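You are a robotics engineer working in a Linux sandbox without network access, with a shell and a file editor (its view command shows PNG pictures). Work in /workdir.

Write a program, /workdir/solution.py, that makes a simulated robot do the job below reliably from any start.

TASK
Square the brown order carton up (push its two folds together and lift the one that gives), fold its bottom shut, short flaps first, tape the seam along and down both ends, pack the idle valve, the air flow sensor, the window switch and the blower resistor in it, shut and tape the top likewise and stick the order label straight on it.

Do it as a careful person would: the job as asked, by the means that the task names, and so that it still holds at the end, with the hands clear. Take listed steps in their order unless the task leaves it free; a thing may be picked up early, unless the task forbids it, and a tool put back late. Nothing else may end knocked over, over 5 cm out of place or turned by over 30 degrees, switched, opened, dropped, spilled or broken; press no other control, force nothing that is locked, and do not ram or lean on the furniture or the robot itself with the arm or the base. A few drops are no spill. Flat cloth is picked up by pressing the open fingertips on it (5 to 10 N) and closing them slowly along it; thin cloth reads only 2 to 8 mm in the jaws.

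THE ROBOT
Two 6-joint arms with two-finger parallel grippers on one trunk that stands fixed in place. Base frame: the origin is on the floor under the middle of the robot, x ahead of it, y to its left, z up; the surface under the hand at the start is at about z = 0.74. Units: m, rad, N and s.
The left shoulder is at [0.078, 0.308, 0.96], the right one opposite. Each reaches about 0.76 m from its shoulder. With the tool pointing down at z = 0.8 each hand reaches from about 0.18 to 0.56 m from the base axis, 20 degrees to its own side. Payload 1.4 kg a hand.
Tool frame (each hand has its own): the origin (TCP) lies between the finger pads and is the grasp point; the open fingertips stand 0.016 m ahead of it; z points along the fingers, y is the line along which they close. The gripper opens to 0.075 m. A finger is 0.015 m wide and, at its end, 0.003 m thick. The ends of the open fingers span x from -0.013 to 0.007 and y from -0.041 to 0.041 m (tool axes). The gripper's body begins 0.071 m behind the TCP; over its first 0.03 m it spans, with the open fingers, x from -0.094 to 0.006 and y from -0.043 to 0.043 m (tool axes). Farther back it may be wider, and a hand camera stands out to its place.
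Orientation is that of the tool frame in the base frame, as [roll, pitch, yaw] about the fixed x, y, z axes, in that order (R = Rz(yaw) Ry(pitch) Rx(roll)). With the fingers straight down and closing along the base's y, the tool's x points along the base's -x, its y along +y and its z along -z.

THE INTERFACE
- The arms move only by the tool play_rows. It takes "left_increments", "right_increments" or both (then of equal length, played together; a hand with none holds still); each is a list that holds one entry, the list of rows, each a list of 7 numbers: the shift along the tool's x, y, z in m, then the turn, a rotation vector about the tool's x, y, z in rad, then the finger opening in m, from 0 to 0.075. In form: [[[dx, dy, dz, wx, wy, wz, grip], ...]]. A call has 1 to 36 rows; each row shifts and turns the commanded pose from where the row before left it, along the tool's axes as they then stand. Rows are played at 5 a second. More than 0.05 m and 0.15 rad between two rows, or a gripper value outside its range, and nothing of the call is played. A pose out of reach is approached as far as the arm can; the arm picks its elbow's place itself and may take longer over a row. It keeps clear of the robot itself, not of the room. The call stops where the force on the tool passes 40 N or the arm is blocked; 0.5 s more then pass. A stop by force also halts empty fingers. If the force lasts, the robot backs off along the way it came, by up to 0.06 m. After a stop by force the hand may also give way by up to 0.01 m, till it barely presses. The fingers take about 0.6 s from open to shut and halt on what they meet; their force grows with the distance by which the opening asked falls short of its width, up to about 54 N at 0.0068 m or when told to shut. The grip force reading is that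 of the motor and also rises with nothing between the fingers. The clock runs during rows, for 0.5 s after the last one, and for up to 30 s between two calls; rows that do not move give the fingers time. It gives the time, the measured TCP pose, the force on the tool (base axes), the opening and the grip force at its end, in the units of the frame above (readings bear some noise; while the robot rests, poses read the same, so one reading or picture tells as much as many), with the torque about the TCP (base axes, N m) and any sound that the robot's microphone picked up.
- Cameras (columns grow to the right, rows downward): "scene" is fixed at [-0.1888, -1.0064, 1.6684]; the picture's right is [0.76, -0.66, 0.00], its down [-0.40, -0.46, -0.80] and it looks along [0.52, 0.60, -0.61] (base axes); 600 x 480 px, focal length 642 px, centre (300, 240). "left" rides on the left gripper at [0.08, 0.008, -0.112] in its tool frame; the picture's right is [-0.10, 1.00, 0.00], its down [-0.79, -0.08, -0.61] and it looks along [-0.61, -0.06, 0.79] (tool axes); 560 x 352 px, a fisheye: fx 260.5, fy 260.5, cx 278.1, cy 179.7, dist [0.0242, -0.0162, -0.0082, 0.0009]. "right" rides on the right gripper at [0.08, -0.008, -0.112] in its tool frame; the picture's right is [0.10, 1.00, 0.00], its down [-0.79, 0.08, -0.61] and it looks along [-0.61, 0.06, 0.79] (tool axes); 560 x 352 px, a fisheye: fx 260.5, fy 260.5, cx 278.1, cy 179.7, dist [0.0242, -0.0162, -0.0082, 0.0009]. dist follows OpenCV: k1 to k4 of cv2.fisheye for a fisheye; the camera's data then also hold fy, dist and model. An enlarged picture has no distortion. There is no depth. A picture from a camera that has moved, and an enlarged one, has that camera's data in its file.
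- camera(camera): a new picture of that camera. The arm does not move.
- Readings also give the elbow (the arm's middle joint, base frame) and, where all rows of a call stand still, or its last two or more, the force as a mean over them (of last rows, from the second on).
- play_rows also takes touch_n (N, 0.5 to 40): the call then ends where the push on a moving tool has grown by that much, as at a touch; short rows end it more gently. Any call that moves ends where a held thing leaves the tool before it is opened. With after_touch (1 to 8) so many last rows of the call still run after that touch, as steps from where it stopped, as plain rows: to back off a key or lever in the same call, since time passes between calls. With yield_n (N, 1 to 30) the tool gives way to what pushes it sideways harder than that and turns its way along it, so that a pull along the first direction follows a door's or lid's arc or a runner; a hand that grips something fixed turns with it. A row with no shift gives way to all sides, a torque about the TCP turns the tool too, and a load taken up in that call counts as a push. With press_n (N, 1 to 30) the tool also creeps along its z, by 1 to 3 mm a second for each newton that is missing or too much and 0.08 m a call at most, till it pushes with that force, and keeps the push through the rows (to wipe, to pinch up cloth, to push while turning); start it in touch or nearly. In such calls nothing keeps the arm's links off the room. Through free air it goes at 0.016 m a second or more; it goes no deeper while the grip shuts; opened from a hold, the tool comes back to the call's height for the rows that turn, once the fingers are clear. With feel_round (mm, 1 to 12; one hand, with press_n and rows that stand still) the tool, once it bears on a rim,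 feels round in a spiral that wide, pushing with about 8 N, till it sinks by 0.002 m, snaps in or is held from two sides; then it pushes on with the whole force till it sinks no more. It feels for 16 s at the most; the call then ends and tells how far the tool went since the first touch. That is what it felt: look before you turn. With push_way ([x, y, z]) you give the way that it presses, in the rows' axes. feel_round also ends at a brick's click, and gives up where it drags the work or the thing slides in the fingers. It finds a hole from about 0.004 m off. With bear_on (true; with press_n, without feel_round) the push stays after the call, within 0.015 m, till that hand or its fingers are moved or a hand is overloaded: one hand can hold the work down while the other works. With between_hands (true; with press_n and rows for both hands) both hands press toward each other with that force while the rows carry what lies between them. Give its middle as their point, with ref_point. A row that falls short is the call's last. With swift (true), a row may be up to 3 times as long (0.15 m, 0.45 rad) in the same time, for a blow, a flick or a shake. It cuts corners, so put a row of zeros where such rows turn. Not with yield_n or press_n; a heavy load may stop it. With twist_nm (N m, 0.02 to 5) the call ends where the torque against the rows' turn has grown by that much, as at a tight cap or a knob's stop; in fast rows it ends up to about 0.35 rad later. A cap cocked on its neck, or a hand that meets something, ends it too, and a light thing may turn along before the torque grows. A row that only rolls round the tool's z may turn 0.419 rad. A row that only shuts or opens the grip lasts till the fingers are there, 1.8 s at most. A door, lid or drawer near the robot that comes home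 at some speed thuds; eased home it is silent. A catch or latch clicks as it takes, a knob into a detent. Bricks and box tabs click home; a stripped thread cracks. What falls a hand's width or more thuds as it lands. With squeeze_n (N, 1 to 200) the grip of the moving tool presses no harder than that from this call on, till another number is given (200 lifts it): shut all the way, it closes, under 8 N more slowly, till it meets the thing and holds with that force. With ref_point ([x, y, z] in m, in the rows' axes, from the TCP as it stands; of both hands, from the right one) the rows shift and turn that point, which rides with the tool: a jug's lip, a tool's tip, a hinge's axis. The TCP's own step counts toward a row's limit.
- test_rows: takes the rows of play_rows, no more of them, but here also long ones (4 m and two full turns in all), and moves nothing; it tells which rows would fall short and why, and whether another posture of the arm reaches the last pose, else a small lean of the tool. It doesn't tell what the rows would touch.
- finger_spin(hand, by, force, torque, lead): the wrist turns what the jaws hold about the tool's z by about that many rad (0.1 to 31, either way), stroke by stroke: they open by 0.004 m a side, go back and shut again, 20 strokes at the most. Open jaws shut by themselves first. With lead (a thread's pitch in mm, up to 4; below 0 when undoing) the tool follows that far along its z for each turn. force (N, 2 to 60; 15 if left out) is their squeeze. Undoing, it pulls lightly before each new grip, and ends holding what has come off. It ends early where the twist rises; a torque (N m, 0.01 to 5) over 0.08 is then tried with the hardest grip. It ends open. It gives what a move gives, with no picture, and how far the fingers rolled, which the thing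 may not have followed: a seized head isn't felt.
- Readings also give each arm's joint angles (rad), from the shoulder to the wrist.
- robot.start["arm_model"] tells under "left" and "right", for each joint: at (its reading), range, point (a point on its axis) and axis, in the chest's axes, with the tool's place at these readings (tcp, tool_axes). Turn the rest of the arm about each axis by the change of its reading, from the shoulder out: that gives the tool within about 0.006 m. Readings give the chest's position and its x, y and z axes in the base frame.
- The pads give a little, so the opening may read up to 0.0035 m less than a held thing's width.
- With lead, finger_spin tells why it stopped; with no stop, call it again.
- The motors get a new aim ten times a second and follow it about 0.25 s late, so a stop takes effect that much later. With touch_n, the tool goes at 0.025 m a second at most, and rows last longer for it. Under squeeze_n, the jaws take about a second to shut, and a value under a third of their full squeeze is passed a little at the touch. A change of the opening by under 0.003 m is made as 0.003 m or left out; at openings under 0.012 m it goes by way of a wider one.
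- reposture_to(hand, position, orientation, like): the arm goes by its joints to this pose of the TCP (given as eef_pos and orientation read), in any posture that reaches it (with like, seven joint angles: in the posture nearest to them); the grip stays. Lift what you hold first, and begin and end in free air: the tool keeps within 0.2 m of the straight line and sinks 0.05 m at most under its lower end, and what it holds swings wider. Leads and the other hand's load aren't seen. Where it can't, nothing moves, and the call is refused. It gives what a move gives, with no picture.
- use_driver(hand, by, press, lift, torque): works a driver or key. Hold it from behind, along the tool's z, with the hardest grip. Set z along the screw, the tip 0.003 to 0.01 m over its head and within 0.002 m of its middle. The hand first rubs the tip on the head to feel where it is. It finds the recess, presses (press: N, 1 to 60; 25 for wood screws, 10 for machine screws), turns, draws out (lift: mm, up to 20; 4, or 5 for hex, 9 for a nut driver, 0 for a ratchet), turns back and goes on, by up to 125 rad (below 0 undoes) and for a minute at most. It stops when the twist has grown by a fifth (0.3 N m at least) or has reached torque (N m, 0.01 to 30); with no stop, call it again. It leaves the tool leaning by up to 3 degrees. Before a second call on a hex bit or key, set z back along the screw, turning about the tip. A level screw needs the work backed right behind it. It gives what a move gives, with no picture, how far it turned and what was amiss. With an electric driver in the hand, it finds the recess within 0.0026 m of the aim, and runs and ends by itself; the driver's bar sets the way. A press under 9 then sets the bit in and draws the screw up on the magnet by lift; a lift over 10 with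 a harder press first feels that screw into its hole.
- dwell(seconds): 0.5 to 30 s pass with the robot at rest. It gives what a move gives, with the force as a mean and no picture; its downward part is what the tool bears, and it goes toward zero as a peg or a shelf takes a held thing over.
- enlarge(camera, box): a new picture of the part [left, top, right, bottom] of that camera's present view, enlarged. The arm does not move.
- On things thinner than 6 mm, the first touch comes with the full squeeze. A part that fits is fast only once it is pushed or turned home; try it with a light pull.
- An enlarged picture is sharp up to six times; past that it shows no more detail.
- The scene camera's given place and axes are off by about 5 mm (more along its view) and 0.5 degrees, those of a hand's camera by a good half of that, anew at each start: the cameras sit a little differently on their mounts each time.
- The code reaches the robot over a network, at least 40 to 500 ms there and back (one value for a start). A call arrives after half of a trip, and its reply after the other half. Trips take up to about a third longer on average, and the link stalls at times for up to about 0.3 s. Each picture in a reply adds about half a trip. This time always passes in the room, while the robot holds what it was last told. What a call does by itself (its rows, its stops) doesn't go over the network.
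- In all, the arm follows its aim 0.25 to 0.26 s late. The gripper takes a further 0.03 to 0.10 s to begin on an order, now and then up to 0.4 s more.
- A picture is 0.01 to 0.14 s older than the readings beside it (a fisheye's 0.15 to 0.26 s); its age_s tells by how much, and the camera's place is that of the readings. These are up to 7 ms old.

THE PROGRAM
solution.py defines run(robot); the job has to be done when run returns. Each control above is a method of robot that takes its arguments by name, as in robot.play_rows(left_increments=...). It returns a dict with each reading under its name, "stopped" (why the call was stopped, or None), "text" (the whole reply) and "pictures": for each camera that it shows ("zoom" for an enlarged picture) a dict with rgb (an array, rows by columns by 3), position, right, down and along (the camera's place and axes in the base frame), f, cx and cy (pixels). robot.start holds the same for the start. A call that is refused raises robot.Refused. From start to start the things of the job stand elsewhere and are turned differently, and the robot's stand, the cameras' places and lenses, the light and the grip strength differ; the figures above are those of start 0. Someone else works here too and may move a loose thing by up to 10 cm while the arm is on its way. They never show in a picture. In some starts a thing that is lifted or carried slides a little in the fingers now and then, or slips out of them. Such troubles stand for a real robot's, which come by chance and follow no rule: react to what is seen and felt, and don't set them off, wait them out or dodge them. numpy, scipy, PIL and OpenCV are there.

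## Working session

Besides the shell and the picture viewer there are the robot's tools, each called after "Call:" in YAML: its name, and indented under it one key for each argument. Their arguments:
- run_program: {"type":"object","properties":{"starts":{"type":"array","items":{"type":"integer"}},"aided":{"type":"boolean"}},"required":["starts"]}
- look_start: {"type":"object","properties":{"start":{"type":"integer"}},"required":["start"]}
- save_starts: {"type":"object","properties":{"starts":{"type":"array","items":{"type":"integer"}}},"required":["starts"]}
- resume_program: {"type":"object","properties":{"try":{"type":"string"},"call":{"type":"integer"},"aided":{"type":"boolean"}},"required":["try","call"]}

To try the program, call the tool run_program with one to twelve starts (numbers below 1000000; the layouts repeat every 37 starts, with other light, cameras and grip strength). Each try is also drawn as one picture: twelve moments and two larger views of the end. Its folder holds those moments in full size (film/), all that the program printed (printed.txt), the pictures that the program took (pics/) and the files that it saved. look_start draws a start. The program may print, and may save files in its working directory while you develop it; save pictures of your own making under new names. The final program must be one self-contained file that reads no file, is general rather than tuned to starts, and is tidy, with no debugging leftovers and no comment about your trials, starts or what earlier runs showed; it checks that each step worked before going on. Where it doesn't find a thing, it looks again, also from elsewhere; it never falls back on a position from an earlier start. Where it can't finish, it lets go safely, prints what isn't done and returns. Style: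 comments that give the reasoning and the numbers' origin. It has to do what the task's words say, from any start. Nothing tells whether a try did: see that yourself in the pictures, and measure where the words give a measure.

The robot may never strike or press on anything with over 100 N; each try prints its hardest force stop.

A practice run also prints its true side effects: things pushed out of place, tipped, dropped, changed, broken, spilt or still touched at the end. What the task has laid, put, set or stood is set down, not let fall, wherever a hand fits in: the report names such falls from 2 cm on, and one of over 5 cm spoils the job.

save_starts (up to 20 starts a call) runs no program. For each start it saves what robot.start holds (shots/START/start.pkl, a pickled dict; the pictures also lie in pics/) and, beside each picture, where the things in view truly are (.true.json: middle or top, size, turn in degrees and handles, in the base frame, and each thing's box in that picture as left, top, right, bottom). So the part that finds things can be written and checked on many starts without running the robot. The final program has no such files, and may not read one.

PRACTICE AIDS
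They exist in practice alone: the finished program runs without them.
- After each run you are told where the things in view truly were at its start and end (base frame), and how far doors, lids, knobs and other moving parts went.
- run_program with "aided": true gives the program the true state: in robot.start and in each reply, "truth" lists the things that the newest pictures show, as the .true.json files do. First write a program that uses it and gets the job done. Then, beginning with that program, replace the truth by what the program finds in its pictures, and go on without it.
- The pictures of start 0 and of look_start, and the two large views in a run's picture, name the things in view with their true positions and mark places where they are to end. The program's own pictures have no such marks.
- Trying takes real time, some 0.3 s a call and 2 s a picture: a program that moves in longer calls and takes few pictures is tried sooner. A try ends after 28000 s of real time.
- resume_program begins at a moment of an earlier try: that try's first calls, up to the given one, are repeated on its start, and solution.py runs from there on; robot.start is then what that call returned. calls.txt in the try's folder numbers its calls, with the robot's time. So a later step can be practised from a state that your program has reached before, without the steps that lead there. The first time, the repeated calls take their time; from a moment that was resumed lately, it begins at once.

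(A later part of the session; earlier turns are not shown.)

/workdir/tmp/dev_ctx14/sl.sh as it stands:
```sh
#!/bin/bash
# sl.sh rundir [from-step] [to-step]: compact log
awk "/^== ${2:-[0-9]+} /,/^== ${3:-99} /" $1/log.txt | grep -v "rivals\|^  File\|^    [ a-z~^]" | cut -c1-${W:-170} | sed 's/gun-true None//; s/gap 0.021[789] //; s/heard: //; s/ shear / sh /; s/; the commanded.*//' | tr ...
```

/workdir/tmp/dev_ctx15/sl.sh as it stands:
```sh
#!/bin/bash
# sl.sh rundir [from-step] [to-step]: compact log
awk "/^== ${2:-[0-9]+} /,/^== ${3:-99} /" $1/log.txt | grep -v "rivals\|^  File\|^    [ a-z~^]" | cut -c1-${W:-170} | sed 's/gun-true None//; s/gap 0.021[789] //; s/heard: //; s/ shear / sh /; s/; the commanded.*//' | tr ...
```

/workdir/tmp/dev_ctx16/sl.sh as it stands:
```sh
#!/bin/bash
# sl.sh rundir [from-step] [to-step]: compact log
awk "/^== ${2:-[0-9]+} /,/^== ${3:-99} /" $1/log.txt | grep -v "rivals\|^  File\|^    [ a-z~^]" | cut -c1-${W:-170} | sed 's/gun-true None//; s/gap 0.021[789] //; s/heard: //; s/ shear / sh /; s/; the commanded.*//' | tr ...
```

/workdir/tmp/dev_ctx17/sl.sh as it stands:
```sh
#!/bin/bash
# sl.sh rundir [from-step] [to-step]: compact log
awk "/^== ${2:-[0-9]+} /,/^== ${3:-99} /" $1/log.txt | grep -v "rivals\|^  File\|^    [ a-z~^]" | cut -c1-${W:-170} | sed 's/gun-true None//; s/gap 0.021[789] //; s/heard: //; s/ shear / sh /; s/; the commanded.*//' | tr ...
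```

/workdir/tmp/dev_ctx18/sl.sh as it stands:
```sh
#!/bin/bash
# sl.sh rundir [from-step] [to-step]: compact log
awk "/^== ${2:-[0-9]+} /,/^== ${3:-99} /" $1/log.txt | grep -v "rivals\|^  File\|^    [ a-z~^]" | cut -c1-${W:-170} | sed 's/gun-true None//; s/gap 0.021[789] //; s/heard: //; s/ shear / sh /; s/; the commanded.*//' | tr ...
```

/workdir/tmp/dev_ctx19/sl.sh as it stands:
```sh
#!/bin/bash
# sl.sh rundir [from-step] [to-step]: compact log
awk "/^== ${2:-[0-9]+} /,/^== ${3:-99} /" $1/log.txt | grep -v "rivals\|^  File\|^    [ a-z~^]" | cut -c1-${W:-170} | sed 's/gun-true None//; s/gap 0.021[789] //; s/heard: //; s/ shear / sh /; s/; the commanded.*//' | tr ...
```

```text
truly, at the end (base frame, m): brown order carton middle [0.507, -0.226, 0.797], turned -62.0 degrees; order label middle [0.463, -0.25, 0.849], turned -152.0 degrees; brown order carton back top flap middle [0.392, -0.289, 0.847], turned to 90.2 degrees (shut 90.0, open 0.0); brown order carton right top flap middle [0.467, -0.338, 0.844], turned to 90.0 degrees (shut 90.0, open 0.0); brown order carton back wall middle [0.354, -0.309, 0.797], turned to 90.9 degrees (shut 90.0, open 0.0); red tape gun middle [0.341, -0.616, 0.773], turned 1.0 degrees; brown order carton left top flap middle [0.394, -0.198, 0.844], turned to 90.0 degrees (shut 90.0, open 0.0); brown order carton front top flap middle [0.469, -0.246, 0.847], turned to 90.3 degrees (shut 90.0, open 0.0); brown order carton right wall middle [0.487, -0.376, 0.797], turned to 89.1 degrees (shut 90.0, open 0.0)
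truly, parts that move: brown order carton left bottom flap turns from 90 (shut) to 0 (open) degrees: 0 at the start, 0 to 118.4 on the way, 89.7 at the end; brown order carton front bottom flap turns from 90 (shut) to 0 (open) degrees: 0 at the start, -4.8 to 90.5 on the way, 90 at the end; brown order carton left wall turns from 90 (shut) to 0 (open) degrees: 2 at the start, 2 to 134.7 on the way, 89.1 at the end; brown order carton back bottom flap turns from 90 (shut) to 0 (open) degrees: 0 at the start, -7 to 90.3 on the way, 90 at the end; brown order carton left top flap turns from 90 (shut) to 0 (open) degrees: 0 at the start, 0 to 114.4 on the way, 90 at the end; brown order carton front top flap turns from 90 (shut) to 0 (open) degrees: 0 at the start, -1.2 to 90.3 on the way, 90.3 at the end; brown order carton back wall turns from 90 (shut) to 0 (open) degrees: 178 at the start, 45.3 to 178 on the way, 90.9 at the end; brown order carton right bottom flap turns from 90 (shut) to 0 (open) degrees: -0 at the start, -1.3 to 159.4 on the way, 89.7 at the end
DONE 13

start 145: the program ran to its end; ended at 1577 s after 741 calls; force stops 0; side effects: none; picture: runs/110_start145/film.png
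truly, at the start (base frame, m): brown order carton middle [0.537, -0.177, 0.746], turned -98.0 degrees; idle valve middle [0.399, 0.016, 0.762], turned 36.0 degrees; brown order carton inside top [0.493, -0.171, 0.832], turned -98.0 degrees; air flow sensor middle [0.507, 0.263, 0.757], turned 56.0 degrees; window switch middle [0.354, -0.161, 0.759], turned 85.0 degrees; blower resistor middle [0.429, 0.11, 0.759], turned -3.0 degrees; order label middle [0.654, 0.08, 0.819], turned -104.0 degrees; brown order carton left bottom flap middle [0.453, -0.129, 0.753], turned to 0.0 degrees (shut 90.0, open 0.0); brown order carton front bottom flap middle [0.444, -0.164, 0.746], turned to 0.0 degrees (shut 90.0, open 0.0); brown order carton back bottom flap middle [0.42, -0.332, 0.756], turned to 0.0 degrees (shut 90.0, open 0.0); brown order carton left wall middle [0.542, -0.142, 0.753], turned to 2.0 degrees (shut 90.0, open 0.0); brown order carton right bottom flap middle [0.419, -0.367, 0.749], turned to -0.0 degrees (shut 90.0, open 0.0); brown order carton back wall middle [0.513, -0.345, 0.756], turned to 178.0 degrees (shut 90.0, open 0.0); brown order carton left top flap middle [0.631, -0.155, 0.753], turned to 0.0 degrees (shut 90.0, open 0.0); brown order carton front top flap middle [0.63, -0.19, 0.746], turned to 0.0 degrees (shut 90.0, open 0.0); brown order carton back top flap middle [0.606, -0.358, 0.756], turned to 0.0 degrees (shut 90.0, open 0.0)
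truly, at the end (base frame, m): brown order carton middle [0.535, -0.179, 0.796], turned -55.0 degrees; order label middle [0.503, -0.204, 0.849], turned -145.0 degrees; brown order carton back top flap middle [0.427, -0.251, 0.847], turned to 90.1 degrees (shut 90.0, open 0.0); brown order carton back wall middle [0.391, -0.276, 0.796], turned to 89.0 degrees (shut 90.0, open 0.0); brown order carton right top flap middle [0.509, -0.291, 0.843], turned to 90.0 degrees (shut 90.0, open 0.0); brown order carton left top flap middle [0.417, -0.163, 0.843], turned to 90.0 degrees (shut 90.0, open 0.0)
truly, parts that move: brown order carton left bottom flap turns from 90 (shut) to 0 (open) degrees: 0 at the start, 0 to 121.6 on the way, 89.7 at the end; brown order carton front bottom flap turns from 90 (shut) to 0 (open) degrees: 0 at the start, -5 to 90.5 on the way, 90 at the end; brown order carton back bottom flap turns from 90 (shut) to 0 (open) degrees: 0 at the start, -2.4 to 90.3 on the way, 90 at the end; brown order carton left wall turns from 90 (shut) to 0 (open) degrees: 2 at the start, 2 to 135 on the way, 91 at the end; brown order carton right bottom flap turns from 90 (shut) to 0 (open) degrees: -0 at the start, -1.2 to 157.2 on the way, 89.7 at the end; brown order carton back wall turns from 90 (shut) to 0 (open) degrees: 178 at the start, 45 to 178 on the way, 89 at the end; brown order carton left top flap turns from 90 (shut) to 0 (open) degrees: 0 at the start, 0 to 119.5 on the way, 90 at the end; brown order carton front top flap turns from 90 (shut) to 0 (open) degrees: 0 at the start, -2.4 to 90.3 on the way, 90.3 at the end
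DONE 13

start 146: the program ran to its end; ended at 1824 s after 796 calls; force stops 0; side effects: none; picture: runs/110_start146/film.png
truly, at the start (base frame, m): brown order carton middle [0.435, -0.222, 0.749], turned -79.0 degrees; idle valve middle [0.542, -0.047, 0.765], turned 12.0 degrees; brown order carton inside top [0.392, -0.23, 0.836], turned -79.0 degrees; air flow sensor middle [0.44, 0.021, 0.76], turned -8.0 degrees; window switch middle [0.53, 0.214, 0.763], turned 117.0 degrees; blower resistor middle [0.534, 0.096, 0.762], turned 2.0 degrees; order label middle [0.703, 0.036, 0.823], turned -66.0 degrees; brown order carton left bottom flap middle [0.341, -0.204, 0.756], turned to 0.0 degrees (shut 90.0, open 0.0); brown order carton front bottom flap middle [0.343, -0.239, 0.749], turned to 0.0 degrees (shut 90.0, open 0.0); brown order carton left wall middle [0.429, -0.187, 0.756], turned to 2.0 degrees (shut 90.0, open 0.0); brown order carton left top flap middle [0.517, -0.171, 0.756], turned to 0.0 degrees (shut 90.0, open 0.0); brown order carton front top flap middle [0.528, -0.205, 0.749], turned to 0.0 degrees (shut 90.0, open 0.0); brown order carton back bottom flap middle [0.374, -0.406, 0.759], turned to 0.0 degrees (shut 90.0, open 0.0); brown order carton back wall middle [0.466, -0.389, 0.759], turned to 178.0 degrees (shut 90.0, open 0.0); brown order carton right bottom flap middle [0.384, -0.44, 0.752], turned to -0.0 degrees (shut 90.0, open 0.0); brown order carton right wall middle [0.473, -0.424, 0.752], turned to 2.0 degrees (shut 90.0, open 0.0)
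truly, at the end (base frame, m): brown order carton middle [0.527, -0.198, 0.8], turned -54.0 degrees; order label middle [0.488, -0.222, 0.852], turned -143.0 degrees; brown order carton back top flap middle [0.421, -0.275, 0.85], turned to 90.1 degrees (shut 90.0, open 0.0); brown order carton back wall middle [0.386, -0.301, 0.8], turned to 90.3 degrees (shut 90.0, open 0.0); brown order carton right top flap middle [0.503, -0.313, 0.847], turned to 90.0 degrees (shut 90.0, open 0.0); brown order carton left top flap middle [0.411, -0.186, 0.847], turned to 89.9 degrees (shut 90.0, open 0.0); brown order carton front top flap middle [0.492, -0.224, 0.85], turned to 90.2 degrees (shut 90.0, open 0.0); brown order carton right wall middle [0.528, -0.348, 0.8], turned to 89.7 degrees (shut 90.0, open 0.0); red tape gun middle [0.441, -0.626, 0.776], turned 2.0 degrees
truly, parts that move: brown order carton left bottom flap turns from 90 (shut) to 0 (open) degrees: 0 at the start, 0 to 120.5 on the way, 89.7 at the end; brown order carton front bottom flap turns from 90 (shut) to 0 (open) degrees: 0 at the start, -3.8 to 90.6 on the way, 90 at the end; brown order carton left wall turns from 90 (shut) to 0 (open) degrees: 2 at the start, 2 to 135 on the way, 89.7 at the end; brown order carton left top flap turns from 90 (shut) to 0 (open) degrees: 0 at the start, 0 to 118.6 on the way, 89.9 at the end; brown order carton front top flap turns from 90 (shut) to 0 (open) degrees: 0 at the start, -1.3 to 90.3 on the way, 90.2 at the end; brown order carton back bottom flap turns from 90 (shut) to 0 (open) degrees: 0 at the start, -18.1 to 90.3 on the way, 90 at the end; brown order carton back wall turns from 90 (shut) to 0 (open) degrees: 178 at the start, 45 to 178 on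 the way, 90.3 at the end; brown order carton right bottom flap turns from 90 (shut) to 0 (open) degrees: -0 at the start, -1.3 to 156.1 on the way, 89.7 at the end
DONE 13

start 147: the program ran to its end; ended at 1806 s after 799 calls; force stops 0; side effects: wj label is still touched; picture: runs/110_start147/film.png
truly, at the start (base frame, m): brown order carton middle [0.341, -0.238, 0.741], turned -59.0 degrees; idle valve middle [0.395, 0.064, 0.757], turned 153.0 degrees; brown order carton inside top [0.303, -0.261, 0.827], turned -59.0 degrees; air flow sensor middle [0.277, 0.03, 0.752], turned 16.0 degrees; window switch middle [0.394, -0.031, 0.754], turned -163.0 degrees; blower resistor middle [0.444, 0.166, 0.754], turned 11.0 degrees; order label middle [0.628, -0.067, 0.814], turned -54.0 degrees; brown order carton back bottom flap middle [0.348, -0.432, 0.751], turned to 0.0 degrees (shut 90.0, open 0.0); brown order carton back wall middle [0.429, -0.384, 0.751], turned to 178.0 degrees (shut 90.0, open 0.0); brown order carton front bottom flap middle [0.261, -0.286, 0.741], turned to 0.0 degrees (shut 90.0, open 0.0); brown order carton left bottom flap middle [0.246, -0.254, 0.748], turned to 0.0 degrees (shut 90.0, open 0.0); brown order carton left wall middle [0.323, -0.208, 0.748], turned to 2.0 degrees (shut 90.0, open 0.0); brown order carton back top flap middle [0.509, -0.335, 0.751], turned to 0.0 degrees (shut 90.0, open 0.0); brown order carton front top flap middle [0.422, -0.19, 0.741], turned to 0.0 degrees (shut 90.0, open 0.0); brown order carton left top flap middle [0.4, -0.162, 0.748], turned to 0.0 degrees (shut 90.0, open 0.0); red tape gun middle [0.433, -0.606, 0.768], turned 12.0 degrees
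truly, at the end (base frame, m): brown order carton middle [0.431, -0.222, 0.791], turned -79.0 degrees; brown order carton inside top [0.346, -0.239, 0.747], turned -79.0 degrees; order label middle [0.314, -0.485, 1.088], turned 145.0 degrees; brown order carton right top flap middle [0.36, -0.317, 0.837], turned to 91.7 degrees (shut 90.0, open 0.0); brown order carton back top flap middle [0.303, -0.249, 0.842], turned to 90.2 degrees (shut 90.0, open 0.0); brown order carton right wall middle [0.369, -0.36, 0.791], turned to 89.1 degrees (shut 90.0, open 0.0); brown order carton front top flap middle [0.388, -0.23, 0.842], turned to 90.2 degrees (shut 90.0, open 0.0); brown order carton back wall middle [0.261, -0.258, 0.791], turned to 90.9 degrees (shut 90.0, open 0.0); brown order carton left top flap middle [0.331, -0.163, 0.838], turned to 89.9 degrees (shut 90.0, open 0.0); red tape gun middle [0.432, -0.603, 0.768], turned 13.0 degrees
truly, parts that move: brown order carton back bottom flap turns from 90 (shut) to 0 (open) degrees: 0 at the start, -25.7 to 90.3 on the way, 90 at the end; brown order carton back wall turns from 90 (shut) to 0 (open) degrees: 178 at the start, 45 to 178 on the way, 90.9 at the end; brown order carton front bottom flap turns from 90 (shut) to 0 (open) degrees: 0 at the start, -3.7 to 90.4 on the way, 90 at the end; brown order carton left bottom flap turns from 90 (shut) to 0 (open) degrees: 0 at the start, 0 to 115.6 on the way, 89.7 at the end; brown order carton left wall turns from 90 (shut) to 0 (open) degrees: 2 at the start, 2 to 135 on the way, 89.1 at the end; brown order carton back top flap turns from 90 (shut) to 0 (open) degrees: 0 at the start, -4.3 to 90.3 on the way, 90.2 at the end; brown order carton front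 top flap turns from 90 (shut) to 0 (open) degrees: 0 at the start, -2.7 to 90.3 on the way, 90.2 at the end; brown order carton left top flap turns from 90 (shut) to 0 (open) degrees: 0 at the start, 0 to 121.1 on the way, 89.9 at the end
FAILED step 11 the left arm is blocked on its way

start 148: the program ran to its end; ended at 2045 s after 830 calls; force stops 0; side effects: none; picture: runs/110_start148/film.png
truly, at the start (base frame, m): brown order carton middle [0.544, -0.247, 0.734], turned -95.0 degrees; idle valve middle [0.576, -0.059, 0.75], turned -118.0 degrees; brown order carton inside top [0.499, -0.244, 0.821], turned -95.0 degrees; air flow sensor middle [0.454, 0.025, 0.745], turned -39.0 degrees; window switch middle [0.559, 0.168, 0.748], turned -175.0 degrees; blower resistor middle [0.638, 0.113, 0.747], turned -89.0 degrees; order label middle [0.75, -0.075, 0.808], turned -99.0 degrees; brown order carton front bottom flap middle [0.45, -0.239, 0.734], turned to 0.0 degrees (shut 90.0, open 0.0); brown order carton left bottom flap middle [0.457, -0.205, 0.741], turned to 0.0 degrees (shut 90.0, open 0.0); brown order carton back bottom flap middle [0.436, -0.409, 0.744], turned to 0.0 degrees (shut 90.0, open 0.0); brown order carton left wall middle [0.547, -0.212, 0.741], turned to 2.0 degrees (shut 90.0, open 0.0); brown order carton back wall middle [0.529, -0.417, 0.744], turned to 178.0 degrees (shut 90.0, open 0.0); brown order carton left top flap middle [0.636, -0.22, 0.741], turned to 0.0 degrees (shut 90.0, open 0.0); brown order carton front top flap middle [0.637, -0.256, 0.734], turned to 0.0 degrees (shut 90.0, open 0.0); brown order carton back top flap middle [0.623, -0.425, 0.744], turned to 0.0 degrees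 (shut 90.0, open 0.0); red tape gun middle [0.542, -0.605, 0.761], turned 5.0 degrees
truly, at the end (base frame, m): brown order carton middle [0.556, -0.147, 0.785], turned -53.0 degrees; order label middle [0.453, -0.224, 0.837], turned -143.0 degrees; brown order carton back top flap middle [0.45, -0.223, 0.835], turned to 90.2 degrees (shut 90.0, open 0.0); brown order carton back wall middle [0.415, -0.249, 0.785], turned to 88.8 degrees (shut 90.0, open 0.0)
truly, parts that move: brown order carton front bottom flap turns from 90 (shut) to 0 (open) degrees: 0 at the start, -4.6 to 90.3 on the way, 90 at the end; brown order carton left bottom flap turns from 90 (shut) to 0 (open) degrees: 0 at the start, 0 to 117 on the way, 89.7 at the end; brown order carton back bottom flap turns from 90 (shut) to 0 (open) degrees: 0 at the start, -8.6 to 90.3 on the way, 90 at the end; brown order carton left wall turns from 90 (shut) to 0 (open) degrees: 2 at the start, 2 to 135 on the way, 91.2 at the end; brown order carton back wall turns from 90 (shut) to 0 (open) degrees: 178 at the start, 45 to 178 on the way, 88.8 at the end; brown order carton left top flap turns from 90 (shut) to 0 (open) degrees: 0 at the start, 0 to 119.4 on the way, 89.9 at the end; brown order carton front top flap turns from 90 (shut) to 0 (open) degrees: 0 at the start, -3.3 to 90.3 on the way, 90.2 at the end; brown order carton back top flap turns from 90 (shut) to 0 (open) degrees: 0 at the start, -3.7 to 90.4 on the way, 90.2 at the end
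DONE 13

start 149: the program ran to its end; ended at 4484 s after 1930 calls; force stops 1, the hardest at 40 N; side effects: wj carton front top is still touched; wj carton right is still touched; picture: runs/110_start149/film.png
truly, at the start (base frame, m): brown order carton middle [0.459, -0.215, 0.747], turned -92.0 degrees; idle valve middle [0.513, 0.012, 0.763], turned -91.0 degrees; brown order carton inside top [0.414, -0.214, 0.834], turned -92.0 degrees; air flow sensor middle [0.324, -0.033, 0.758], turned 9.0 degrees; window switch middle [0.33, 0.112, 0.761], turned 68.0 degrees; blower resistor middle [0.428, 0.127, 0.76], turned 120.0 degrees; order label middle [0.618, 0.024, 0.821], turned -92.0 degrees; brown order carton left bottom flap middle [0.37, -0.177, 0.754], turned to 0.0 degrees (shut 90.0, open 0.0); brown order carton front bottom flap middle [0.365, -0.212, 0.747], turned to 0.0 degrees (shut 90.0, open 0.0); brown order carton left wall middle [0.46, -0.18, 0.754], turned to 2.0 degrees (shut 90.0, open 0.0); brown order carton back bottom flap middle [0.359, -0.382, 0.757], turned to 0.0 degrees (shut 90.0, open 0.0); brown order carton right bottom flap middle [0.361, -0.417, 0.75], turned to -0.0 degrees (shut 90.0, open 0.0); brown order carton back wall middle [0.452, -0.385, 0.757], turned to 178.0 degrees (shut 90.0, open 0.0); brown order carton left top flap middle [0.55, -0.184, 0.754], turned to 0.0 degrees (shut 90.0, open 0.0); brown order carton front top flap middle [0.553, -0.219, 0.747], turned to 0.0 degrees (shut 90.0, open 0.0); brown order carton right wall middle [0.451, -0.421, 0.75], turned to 2.0 degrees (shut 90.0, open 0.0)
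truly, at the end (base frame, m): brown order carton middle [0.366, 0.182, 1.089], turned 156.0 degrees; order label middle [0.617, 0.025, 0.821], turned -93.0 degrees; brown order carton right wall middle [0.282, 0.308, 1.089], turned to 88.8 degrees (shut 90.0, open 0.0); brown order carton right top flap middle [0.264, 0.337, 1.149], turned to -79.8 degrees (shut 90.0, open 0.0); brown order carton back bottom flap middle [0.381, 0.286, 0.996], turned to 89.2 degrees (shut 90.0, open 0.0); brown order carton left wall middle [0.497, 0.212, 1.026], turned to 88.8 degrees (shut 90.0, open 0.0)
truly, parts that move: brown order carton left bottom flap turns from 90 (shut) to 0 (open) degrees: 0 at the start, 0 to 119.2 on the way, 89.7 at the end; brown order carton front bottom flap turns from 90 (shut) to 0 (open) degrees: 0 at the start, -3.8 to 90.3 on the way, 89.3 at the end; brown order carton left wall turns from 90 (shut) to 0 (open) degrees: 2 at the start, 2 to 135 on the way, 88.8 at the end; brown order carton back bottom flap turns from 90 (shut) to 0 (open) degrees: 0 at the start, -8.3 to 90.3 on the way, 89.2 at the end; brown order carton right bottom flap turns from 90 (shut) to 0 (open) degrees: -0 at the start, -1.2 to 155.7 on the way, 89.7 at the end; brown order carton back wall turns from 90 (shut) to 0 (open) degrees: 178 at the start, 45 to 178 on the way, 91.2 at the end; brown order carton left top flap turns from 90 (shut) to 0 (open) degrees: 0 at the start, -50.8 to 57.3 on the way, 3.6 at the end; brown order carton front top flap turns from 90 (shut) to 0 (open) degrees: 0 at the start, 0 to 143.6 on the way, 122.5 at the end
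FAILED step 9 the left arm finds no clear way

start 150: the program ran to its end; ended at 1560 s after 729 calls; force stops 0; side effects: none; picture: runs/110_start150/film.png
truly, at the start (base frame, m): brown order carton middle [0.357, -0.234, 0.737], turned -85.0 degrees; idle valve middle [0.457, -0.018, 0.754], turned 14.0 degrees; brown order carton inside top [0.313, -0.238, 0.824], turned -85.0 degrees; air flow sensor middle [0.325, 0.133, 0.749], turned 167.0 degrees; window switch middle [0.36, 0.055, 0.751], turned -8.0 degrees; blower resistor middle [0.426, 0.206, 0.751], turned 163.0 degrees; order label middle [0.56, 0.063, 0.811], turned -86.0 degrees; brown order carton left wall middle [0.354, -0.199, 0.744], turned to 2.0 degrees (shut 90.0, open 0.0); brown order carton left bottom flap middle [0.265, -0.207, 0.744], turned to 0.0 degrees (shut 90.0, open 0.0); brown order carton front bottom flap middle [0.264, -0.242, 0.737], turned to 0.0 degrees (shut 90.0, open 0.0); brown order carton left top flap middle [0.444, -0.192, 0.744], turned to 0.0 degrees (shut 90.0, open 0.0); brown order carton front top flap middle [0.451, -0.226, 0.737], turned to 0.0 degrees (shut 90.0, open 0.0); brown order carton back wall middle [0.372, -0.404, 0.747], turned to 178.0 degrees (shut 90.0, open 0.0); brown order carton back bottom flap middle [0.278, -0.412, 0.747], turned to 0.0 degrees (shut 90.0, open 0.0); brown order carton back top flap middle [0.465, -0.396, 0.747], turned to 0.0 degrees (shut 90.0, open 0.0); red tape gun middle [0.353, -0.604, 0.765], turned 15.0 degrees
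truly, at the end (base frame, m): brown order carton middle [0.507, -0.14, 0.788], turned -47.0 degrees; order label middle [0.416, -0.226, 0.84], turned -137.0 degrees; brown order carton back top flap middle [0.413, -0.23, 0.839], turned to 90.2 degrees (shut 90.0, open 0.0); red tape gun middle [0.354, -0.599, 0.765], turned 17.0 degrees; brown order carton back wall middle [0.381, -0.259, 0.788], turned to 90.9 degrees (shut 90.0, open 0.0); brown order carton right top flap middle [0.497, -0.258, 0.835], turned to 90.0 degrees (shut 90.0, open 0.0); brown order carton left top flap middle [0.391, -0.141, 0.835], turned to 89.9 degrees (shut 90.0, open 0.0)
truly, parts that move: brown order carton left wall turns from 90 (shut) to 0 (open) degrees: 2 at the start, 2 to 135 on the way, 89.1 at the end; brown order carton left bottom flap turns from 90 (shut) to 0 (open) degrees: 0 at the start, 0 to 117.6 on the way, 89.7 at the end; brown order carton front bottom flap turns from 90 (shut) to 0 (open) degrees: 0 at the start, -3.6 to 90.3 on the way, 90 at the end; brown order carton left top flap turns from 90 (shut) to 0 (open) degrees: 0 at the start, -0.8 to 116.9 on the way, 89.9 at the end; brown order carton front top flap turns from 90 (shut) to 0 (open) degrees: 0 at the start, -2.5 to 90.3 on the way, 90.1 at the end; brown order carton back wall turns from 90 (shut) to 0 (open) degrees: 178 at the start, 45 to 178 on the way, 90.9 at the end; brown order carton back bottom flap turns from 90 (shut) to 0 (open) degrees: 0 at the start, -10.1 to 90.3 on the way, 90 at the end; brown order carton back top flap turns from 90 (shut) to 0 (open) degrees: 0 at the start, -3.5 to 90.3 on the way, 90.2 at the end
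DONE 13

start 151: the program ran to its end; ended at 2241 s after 924 calls; force stops 0; side effects: none; picture: runs/110_start151/film.png
truly, at the start (base frame, m): brown order carton middle [0.402, -0.369, 0.747], turned -110.0 degrees; idle valve middle [0.398, 0.056, 0.763], turned 34.0 degrees; brown order carton inside top [0.36, -0.354, 0.833], turned -110.0 degrees; air flow sensor middle [0.337, -0.088, 0.758], turned 26.0 degrees; window switch middle [0.632, -0.018, 0.76], turned -141.0 degrees; blower resistor middle [0.469, -0.097, 0.76], turned 140.0 degrees; order label middle [0.642, -0.147, 0.82], turned -105.0 degrees; brown order carton front bottom flap middle [0.314, -0.337, 0.747], turned to 0.0 degrees (shut 90.0, open 0.0); brown order carton left bottom flap middle [0.33, -0.305, 0.753], turned to 0.0 degrees (shut 90.0, open 0.0); brown order carton left wall middle [0.414, -0.336, 0.753], turned to 2.0 degrees (shut 90.0, open 0.0); brown order carton back bottom flap middle [0.256, -0.496, 0.756], turned to 0.0 degrees (shut 90.0, open 0.0); brown order carton back wall middle [0.344, -0.529, 0.756], turned to 178.0 degrees (shut 90.0, open 0.0); brown order carton right bottom flap middle [0.247, -0.531, 0.75], turned to -0.0 degrees (shut 90.0, open 0.0); brown order carton right wall middle [0.332, -0.562, 0.75], turned to 2.0 degrees (shut 90.0, open 0.0); brown order carton front top flap middle [0.49, -0.402, 0.747], turned to 0.0 degrees (shut 90.0, open 0.0); brown order carton left top flap middle [0.499, -0.367, 0.753], turned to 0.0 degrees (shut 90.0, open 0.0)
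truly, at the end (base frame, m): brown order carton middle [0.499, -0.193, 0.797], turned -53.0 degrees; order label middle [0.465, -0.215, 0.85], turned -142.0 degrees; brown order carton back top flap middle [0.395, -0.271, 0.848], turned to 90.1 degrees (shut 90.0, open 0.0); brown order carton back wall middle [0.36, -0.297, 0.797], turned to 90.3 degrees (shut 90.0, open 0.0); brown order carton right top flap middle [0.476, -0.308, 0.843], turned to 90.8 degrees (shut 90.0, open 0.0); brown order carton left top flap middle [0.383, -0.181, 0.844], turned to 90.0 degrees (shut 90.0, open 0.0); brown order carton front top flap middle [0.465, -0.218, 0.848], turned to 90.3 degrees (shut 90.0, open 0.0); brown order carton right wall middle [0.502, -0.343, 0.797], turned to 89.7 degrees (shut 90.0, open 0.0)
truly, parts that move: brown order carton front bottom flap turns from 90 (shut) to 0 (open) degrees: 0 at the start, -3.6 to 90.4 on the way, 90 at the end; brown order carton left bottom flap turns from 90 (shut) to 0 (open) degrees: 0 at the start, 0 to 116.1 on the way, 89.7 at the end; brown order carton left wall turns from 90 (shut) to 0 (open) degrees: 2 at the start, 2 to 135 on the way, 89.7 at the end; brown order carton back bottom flap turns from 90 (shut) to 0 (open) degrees: 0 at the start, -6.7 to 90.3 on the way, 90 at the end; brown order carton back wall turns from 90 (shut) to 0 (open) degrees: 178 at the start, 45 to 178 on the way, 90.3 at the end; brown order carton right bottom flap turns from 90 (shut) to 0 (open) degrees: -0 at the start, -1.3 to 154.7 on the way, 89.7 at the end; brown order carton right wall turns from 90 (shut) to 0 (open) degrees: 2 at the start, 2 to 135 on the way, 89.7 at the end; brown order carton front top flap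 turns from 90 (shut) to 0 (open) degrees: 0 at the start, -0.3 to 90.3 on the way, 90.3 at the end
DONE 13

start 152: the program ran to its end; ended at 1407 s after 547 calls; force stops 0; side effects: none; picture: runs/110_start152/film.png
truly, at the start (base frame, m): brown order carton middle [0.463, -0.358, 0.739], turned -102.0 degrees; idle valve middle [0.684, -0.271, 0.755], turned -60.0 degrees; brown order carton inside top [0.419, -0.349, 0.825], turned -102.0 degrees; air flow sensor middle [0.393, 0.039, 0.75], turned 114.0 degrees; window switch middle [0.492, -0.155, 0.752], turned 173.0 degrees; blower resistor middle [0.541, 0.003, 0.752], turned 75.0 degrees; order label middle [0.66, -0.148, 0.812], turned -102.0 degrees; brown order carton back bottom flap middle [0.336, -0.505, 0.748], turned to 0.0 degrees (shut 90.0, open 0.0); brown order carton front bottom flap middle [0.371, -0.339, 0.739], turned to 0.0 degrees (shut 90.0, open 0.0); brown order carton left bottom flap middle [0.382, -0.305, 0.745], turned to 0.0 degrees (shut 90.0, open 0.0); brown order carton back wall middle [0.428, -0.524, 0.748], turned to 178.0 degrees (shut 90.0, open 0.0); brown order carton left wall middle [0.47, -0.323, 0.745], turned to 2.0 degrees (shut 90.0, open 0.0); brown order carton back top flap middle [0.52, -0.543, 0.748], turned to 0.0 degrees (shut 90.0, open 0.0); brown order carton front top flap middle [0.555, -0.377, 0.739], turned to 0.0 degrees (shut 90.0, open 0.0); brown order carton left top flap middle [0.558, -0.342, 0.745], turned to 0.0 degrees (shut 90.0, open 0.0); red tape gun middle [0.386, -0.792, 0.766], turned -2.0 degrees
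truly, at the end (base frame, m): brown order carton middle [0.544, -0.16, 0.789], turned -50.0 degrees; idle valve middle [0.591, -0.341, 0.755], turned -126.0 degrees; blower resistor middle [0.541, 0.003, 0.752], turned 75.0 degrees; order label middle [0.66, -0.148, 0.812], turned -102.0 degrees; brown order carton back top flap middle [0.412, -0.274, 0.883], turned to -1.0 degrees (shut 90.0, open 0.0); brown order carton right top flap middle [0.557, -0.31, 0.879], turned to -0.0 degrees (shut 90.0, open 0.0); brown order carton back wall middle [0.413, -0.274, 0.789], turned to 90.5 degrees (shut 90.0, open 0.0); brown order carton left top flap middle [0.4, -0.124, 0.879], turned to 0.0 degrees (shut 90.0, open 0.0)
truly, parts that move: brown order carton back bottom flap turns from 90 (shut) to 0 (open) degrees: 0 at the start, -8 to 90.3 on the way, 90.1 at the end; brown order carton front bottom flap turns from 90 (shut) to 0 (open) degrees: 0 at the start, -4.6 to 90.4 on the way, 90.1 at the end; brown order carton left bottom flap turns from 90 (shut) to 0 (open) degrees: 0 at the start, 0 to 118.6 on the way, 89.8 at the end; brown order carton back wall turns from 90 (shut) to 0 (open) degrees: 178 at the start, 45 to 178 on the way, 90.5 at the end; brown order carton left wall turns from 90 (shut) to 0 (open) degrees: 2 at the start, 2 to 135 on the way, 89.5 at the end; brown order carton back top flap turns from 90 (shut) to 0 (open) degrees: 0 at the start, -3.5 to 4.5 on the way, -1 at the end; brown order carton front top flap turns from 90 (shut) to 0 (open) degrees: 0 at the start, -0.9 to 9.4 on the way, 1.2 at the end; brown order carton left top flap turns from 90 (shut) to 0 (open) degrees: 0 at the start, 0 to 0 on the way, 0 at the end
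FAILED step 7 a part is not in sight
```

```bash
cd /workdir; grep -o "^[0-9]*:\|MISSED([^)]*)\|=> [a-zA-Z ]*" tmp/dry_all.txt | tr '\n' ' ' | sed 's/=> ok //g' | cut -c1-900; echo; dev/sl.sh runs/110_start147 10 13 | cut -c1-2600
```

```text
0:  1:  2: MISSED(left arm cannot reach in worker>one>let_go)  3:  4:  5: MISSED(left arm cannot reach in worker>one>let_go)  6:  7:  8:  9: MISSED(left arm cannot reach in worker>one>let_go)  10:  11: MISSED(left arm cannot reach in worker>one>let_go)  12:  13:  14:  15:  16:  17:  18:  19:  20:  21:  22:  23:  24:  25:  26:  27:  28:  29:  30:  31:  32:  33:  34:  

== 10 putting the tape gun back [646] t=1469| gun [653] match 0.99 [0.363 -0.728 0.765] 13 [-2 4 -3] 0.9|shift_gun right[0.44] [(7, 29, -77)]| handle 0.83 1202.7521| [663] roller [482 -91 -38] F [1 1 -7] | r down 0.0217 err [-0 1 -0] [0 -0 0]| gun [677] match 0.98 [0.43 -0.6 0.765] 14 [-2 3 -3] 0.9|SAVED s11 after call 677 t=1525|== 11 laying the label on [677] t=1525| cost here 5.3 best 1.9|shove right[0.08 1056.92 1012.23] [(-5, -46, 20)]| shove from [0.407 -0.268] -67 to [0.352 -0.291] -67 goal [0.36 -0.3 ] -67| seen [685] t=1544 match 0.987 [0.353 -0.276 0.788] yaw -78.5 sh 0.0 moved [2 15] | true btf=90 ftf=90 ltf=90 rtf=92 lw=89 [-13 3 -6] -0.3| cost here 2.0 best 1.8|fetch_label right[1.89] [(54, 34, -103), (-28, -55, 42)]| hanging [15.0066 -0 -0 -0.0048 -0.001 ] 0.0| hanging [11.7681 0.0026 -0.001 -1.0939 -1.349 ] 0.92521834|SAVED laid after call 710 t=1605|beside left[3.51] [(56, 39, 9)]|MISSED the left arm finds no clear way| seen [719] t=1629 match 0.985 [0.34 -0.238 0.788] yaw -78.5 sh 0.0 moved [-13 38] | true btf=90 ftf=90 ltf=90 lw=89 [-5 1 -3] -0.1| >> [720] right hand out of reach, approached as far as the arm can: row 24 (row 24: the arm would meet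 the other arm; short by 0.004 m and 0.052 rad)| >> [722] left hand out of reach, approached as far as the arm can: row 1 (row 1: the arm would meet the other arm; short by 0.018 m and 0.105 rad)|MISSED the left arm is blocked on its way| >> [725] left hand out of reach, approached as far as the arm can: row 1 (row 1: the arm would meet the other arm; short by 0.005 m and 0.0 rad)| seen [732] t=1658 match 0.981 [0.339 -0.237 0.788] yaw -78.6 sh 0.0 moved [-1 1] | true btf=90 ftf=90 ltf=90 lw=89 [-6 2 -3] -0.2| >> [733] right hand out of reach, approached as far as the arm can: row 25 (row 25: the arm would meet the other arm; short by 0.011 m and 0.017 rad)| >> [735] left hand out of reach, approached as far as the arm can: row 1 (row 1: the arm would meet the other arm; short by 0.017 m and 0.087 rad)|MISSED the left arm is blocked on its way| >> [738] left hand out of reach, approached as far as the arm can: row 1 (row 1: the arm would meet the other arm; short by 0.005 m and 0.0 rad)| seen [745] t=1688 match 0.983 [0.34 -0.237 0.788] yaw -78.5 sh 0.0 moved [0 0] | true btf=90 ftf=90 ltf=90 lw=89 [-6 2 -3] -0.2| >> [746] right hand out of reach, approached as far as the arm can: row 34 (row 34: the arm would meet the other arm; short by 0.007 m and 0.087 rad)| >> [748] left hand out of reach, approached as far as the arm can: row 1 (row 1: the arm would meet the other arm; short by 0.019 m a
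```

```bash
cd /workdir && cat dev/m_label.py
```

```text
# ------------------------------------------------------------------ the label
# Held by its free end, the tab, it bends a third of the way along, and the rest droops by 15 degrees.

TAB, REST, DROOP = LABEL[0] / 3, LABEL[0] * 2 / 3, 15
# Ways to hold the tab: place along its edge, turn on it and which way round. The jaws take 0.018 of the 0.024 that overhang.
TAB_HOLDS = grid((-0.02, 0, 0.02), range(-45, 46, 15), (1, -1))
TAB_WAYS = arm_plane(np.radians(TAB_HOLDS[:, 1]))[0]
TAB_GRIPS = held_at(TAB_HOLDS[:, :1] * Y + (0.018 - TAB - 0.007 * np.abs(TAB_WAYS[:, 1:2])) * X, frame_zy(TAB_WAYS, TAB_HOLDS[:, 2:] * Z))


def tab_frame(bend):
    """On the bend, turned with the tab, in the frame of the lying label."""
    return pose((TAB - LABEL[0] / 2) * X, rot(Y, bend))


def hanging_boxes(tab, droop=DROOP):
    half = LABEL[1] / 2
    return [Box(tab, (-TAB, -half, 0), (0, half, 0)), Box(tab @ pose(R=rot(Y, droop)), (0, -half, 0), (REST, half, 0))]


class Labelling(Packing):

    label_hold = None                         # once it is off the feeder: the hand, its grip and the bend to lay it with

    def look_for_label(self):
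        points = Box(self.label, -LABEL / 2, LABEL / 2).corners()
        side = min(SIDES, key=lambda side: length(points[0] - FOOT[side]))
        self.make_room(side)
        self.find_label([self.look_at(side, points, 0.25, again) for again in range(2)])

    def bend_costs(self, side, labels, bends, boxes):
        """For each label and grip the best bend of the tab, and its cost there and with the label lifted."""
        poses = np.array([[labels[:, None] @ pose(lift) @ tab_frame(bend) @ TAB_GRIPS for bend in bends] for lift in (0 * Z, 0.025 * X + 0.085 * Z)])
        costs = self.strain(side, poses, boxes, touching=10, opening=0.02, alone=True)[1].max(0)
        costs += (np.array(bends)[:, None, None] / 40) ** 2
        return np.array(bends)[costs.argmin(0)], costs.min(0)

    def plan_label(self, frame):
        """It goes amid either long flap, either way round, as the sheet shows it."""
        places = np.array([frame @ standing(0, y, yaw, CARD / 2) for y in (FLAP / 2, -FLAP / 2) for yaw in (0, 180)])
        boxes, plans = self.boxes("carton") + [hull(WALL, CARD / 2).placed(frame)], []
        for side in SIDES:
            first, taking = self.bend_costs(side, self.label @ pose([0 * X, -0.03 * X - 0.015 * Z]), (10, 20, 30), boxes)
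            last, laying = self.bend_costs(side, places, (22, 32, 42), boxes)
            laying += over(length(places[:, None, :2, 3] - FOOT[other(side)][:2]) - 0.62, 0.04)       # the other hand has to help
            costs = taking.max(0) + laying + 15 * np.abs(TAB_HOLDS[:, 0]) + (TAB_HOLDS[:, 1] / 50) ** 2
            place, hold = np.unravel_index(costs.argmin(), costs.shape)
            plans.append((costs.min(), side, TAB_GRIPS[hold], first[0, hold], places[place], last[place, hold]))
        return min(plans, key=lambda plan: plan[0])

    def take_label(self, side, grip, bend):
        T, ahead = self.label @ tab_frame(bend) @ grip, self.label[:3, 0]
        self.make_room(side)
        self.go(side, pose(-0.03 * ahead) @ T, 0.055)
        self.line({side: T}, pace=0.008)
        self.settle(side)
        self.set_grip(side, 0, 6, squeeze_n=200)
        self.line({side: pose(0.012 * ahead + 0.07 * Z) @ T}, pace=0.005)

    def true_grip(self, side, grip):
        """How the label really hangs in the jaws, as the other hand sees it. Held beside its middle, it twists by some 10 degrees."""
        def slip(x, y, yaw, twist):
            return standing(x, y, yaw, 0) @ pose(R=rot(X, twist))

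        arm = self.arm[side]
        tab, load, arm.load = arm.tool @ inv(grip), arm.load, arm.load[:0]
        self.solids["label"], views = hanging_boxes(tab), []
        for again in range(5):
            views.append(self.look_at(other(side), np.vstack(corners_of(self.solids["label"])), 0.25, again))
            found, match = fit(patches_of(views, "paper", at(tab, 0.02 * X), 0.1),
                               lambda droop, *move: corners_of(hanging_boxes(tab @ slip(*move), droop)),
                               np.array([DROOP, 0, 0, 0, 0]), (3, 0.005, 0.005, 5, 6), 30)
            print('  hanging', found, match); DRY or cv2.imwrite('seen%04d.jpg' % NCALL[0], overlay(views[-1], hanging_boxes(tab @ slip(*found[1:]), found[0])))
            if again and match > 0.95 - 0.12 * again:
                del self.solids["label"]
                return inv(slip(*found[1:])) @ grip
        del self.solids["label"]
        raise Missed("the label does not hang in the jaws")

    def lay_label(self, place, side, grip, bend):
        """Its far edge comes down first, where it belongs, and the hand swings round that edge. Then the other
        hand presses it on, so that the glue lets go of the lower finger."""
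        helper, ahead = other(side), place[:3, 0]
        swing = [pose(REST * ((1 - np.cos(angle)) * ahead + np.sin(angle) * Z)) @ place @ tab_frame(bend)
                 for angle in np.radians(np.linspace(bend + DROOP, 0, 5))]
        balls = at(inv(grip) @ pose(R=rot(Y, DROOP)), grid((0.01, 0.04, 0.065), (-0.025, 0.025), [0]))
        self.arm[side].load = np.c_[balls, np.full(len(balls), 0.018)]
        self.go(side, pose(0.035 * Z) @ swing[0] @ grip)
        grip = self.true_grip(side, grip)
        self.line({side: pose(0.02 * Z) @ swing[0] @ grip}, pace=0.005)
        self.settle(side, within=0.001)
        self.line({side: swing[0] @ grip}, pace=0.003)
        self.line({side: [tab @ grip for tab in swing]}, pace=0.003)
        save(self, 'laid')
        spots = at(place, grid((0.03, 0.045), (-0.02, 0, 0.02), [0]))
        options = np.concatenate([poking(spot, attitudes(helper, spot, range(-20, 61, 10)), Z) for spot in spots])
        press = self.beside(helper, options, 0.03, self.boxes(), 0, swept(side, [swing[-1] @ grip], self.arm[side].load))
        self.go(helper, pose(0.03 * Z) @ press, 0)
        self.press_on(helper, press)
        # The hand rises as it opens, so that the lower finger stays where it is.
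        opened = pose(0.008 * swing[-1][:3, 2]) @ swing[-1] @ grip
        self.line({side: opened}, pace=0.002, grip={side: 0.016})
        self.line({side: pose(-0.04 * swing[-1][:3, 0]) @ opened}, pace=0.004)
        self.line({helper: pose(0.03 * Z) @ press}, pace=0.006, push={helper: 0 * Z})

    def press_on(self, side, T):
        self.line({side: T}, pace=0.006)
        self.stay([side], 5, push={side: -8 * Z})

    def smooth_label(self):
        """A fingertip presses on all of it in turn; a stroke would drag the carton along."""
        place = self.carton.frame @ self.label_on_carton
        moves = pose(grid((0.044, 0, -0.044), (0, -0.025, 0.025), [0]) @ place[:3, :3].T)
        plans = [(*self.easiest(side, poking(place[:3, 3], attitudes(side, place[:3, 3], range(-20, 51, 10), (-15, 0, 15)), Z),
                                moves, self.boxes(), touching=4, opening=0, alone=True), side) for side in SIDES]
        T, cost, side = min(plans, key=lambda plan: plan[1] + plan[0][2, 2])
        note(self, side, [T], [cost])
        self.make_room(side)
        self.go(side, pose(0.03 * Z) @ moves[0] @ T, 0)
        for move in moves:
            self.line({side: pose(0.015 * Z) @ move @ T}, pace=0.012)
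            self.press_on(side, move @ T)
            trace(self, side, 'press')
            self.line({side: pose(0.015 * Z) @ move @ T}, pace=0.005, push={side: 0 * Z})
        self.check_label(place)

    def check_label(self, place):
        points, views = Box(place, -LABEL / 2, LABEL / 2).corners(), []
        for side in SIDES:
            self.make_room(side)
            views.append(self.look_at(side, points, 0.3))
            found, match = fit(patches_of(views, "paper", place[:3, 3], 0.1), lambda *move: [Box(place @ standing(*move, 0), -LABEL / 2, LABEL / 2).corners()],
                               np.zeros(3), (0.006, 0.006, 4))
            print('  label', found, match); label_true(self, side)
            if match > 0.8 and abs(found[2]) < 6:
                return
        raise Failed("the label does not sit straight on the carton")

    def fetch_label(self):
        """First the carton is shoved to where both hands reach its top."""
        for _ in range(4):
            frame = self.carton.frame
            places, room = self.places(heading(frame[:3, 0]) + np.array([-15, 0, 15, 30]))
            goal = self.better_place(frame, places[np.argsort(over(0.1 - room, 0.04) + 6 * remoteness(places, frame))[:150:10]],
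                                     lambda place: self.plan_label(place)[0], 1.5)
            if goal is None:
                break
            self.shove_carton(goal)
        self.look_for_label()
        cost, side, grip, first, place, last = self.plan_label(self.carton.frame)
        note(self, side, [self.label @ tab_frame(first) @ grip, place @ tab_frame(last) @ grip], [cost])
        self.take_label(side, grip, first)
        self.label_on_carton, self.label_hold = inv(self.carton.frame) @ place, (side, grip, last)

    def stick_label(self):
        if self.label_hold is None:
            self.fetch_label()
        if self.arm[self.label_hold[0]].grip == 0:
            self.lay_label(self.carton.frame @ self.label_on_carton, *self.label_hold)
```

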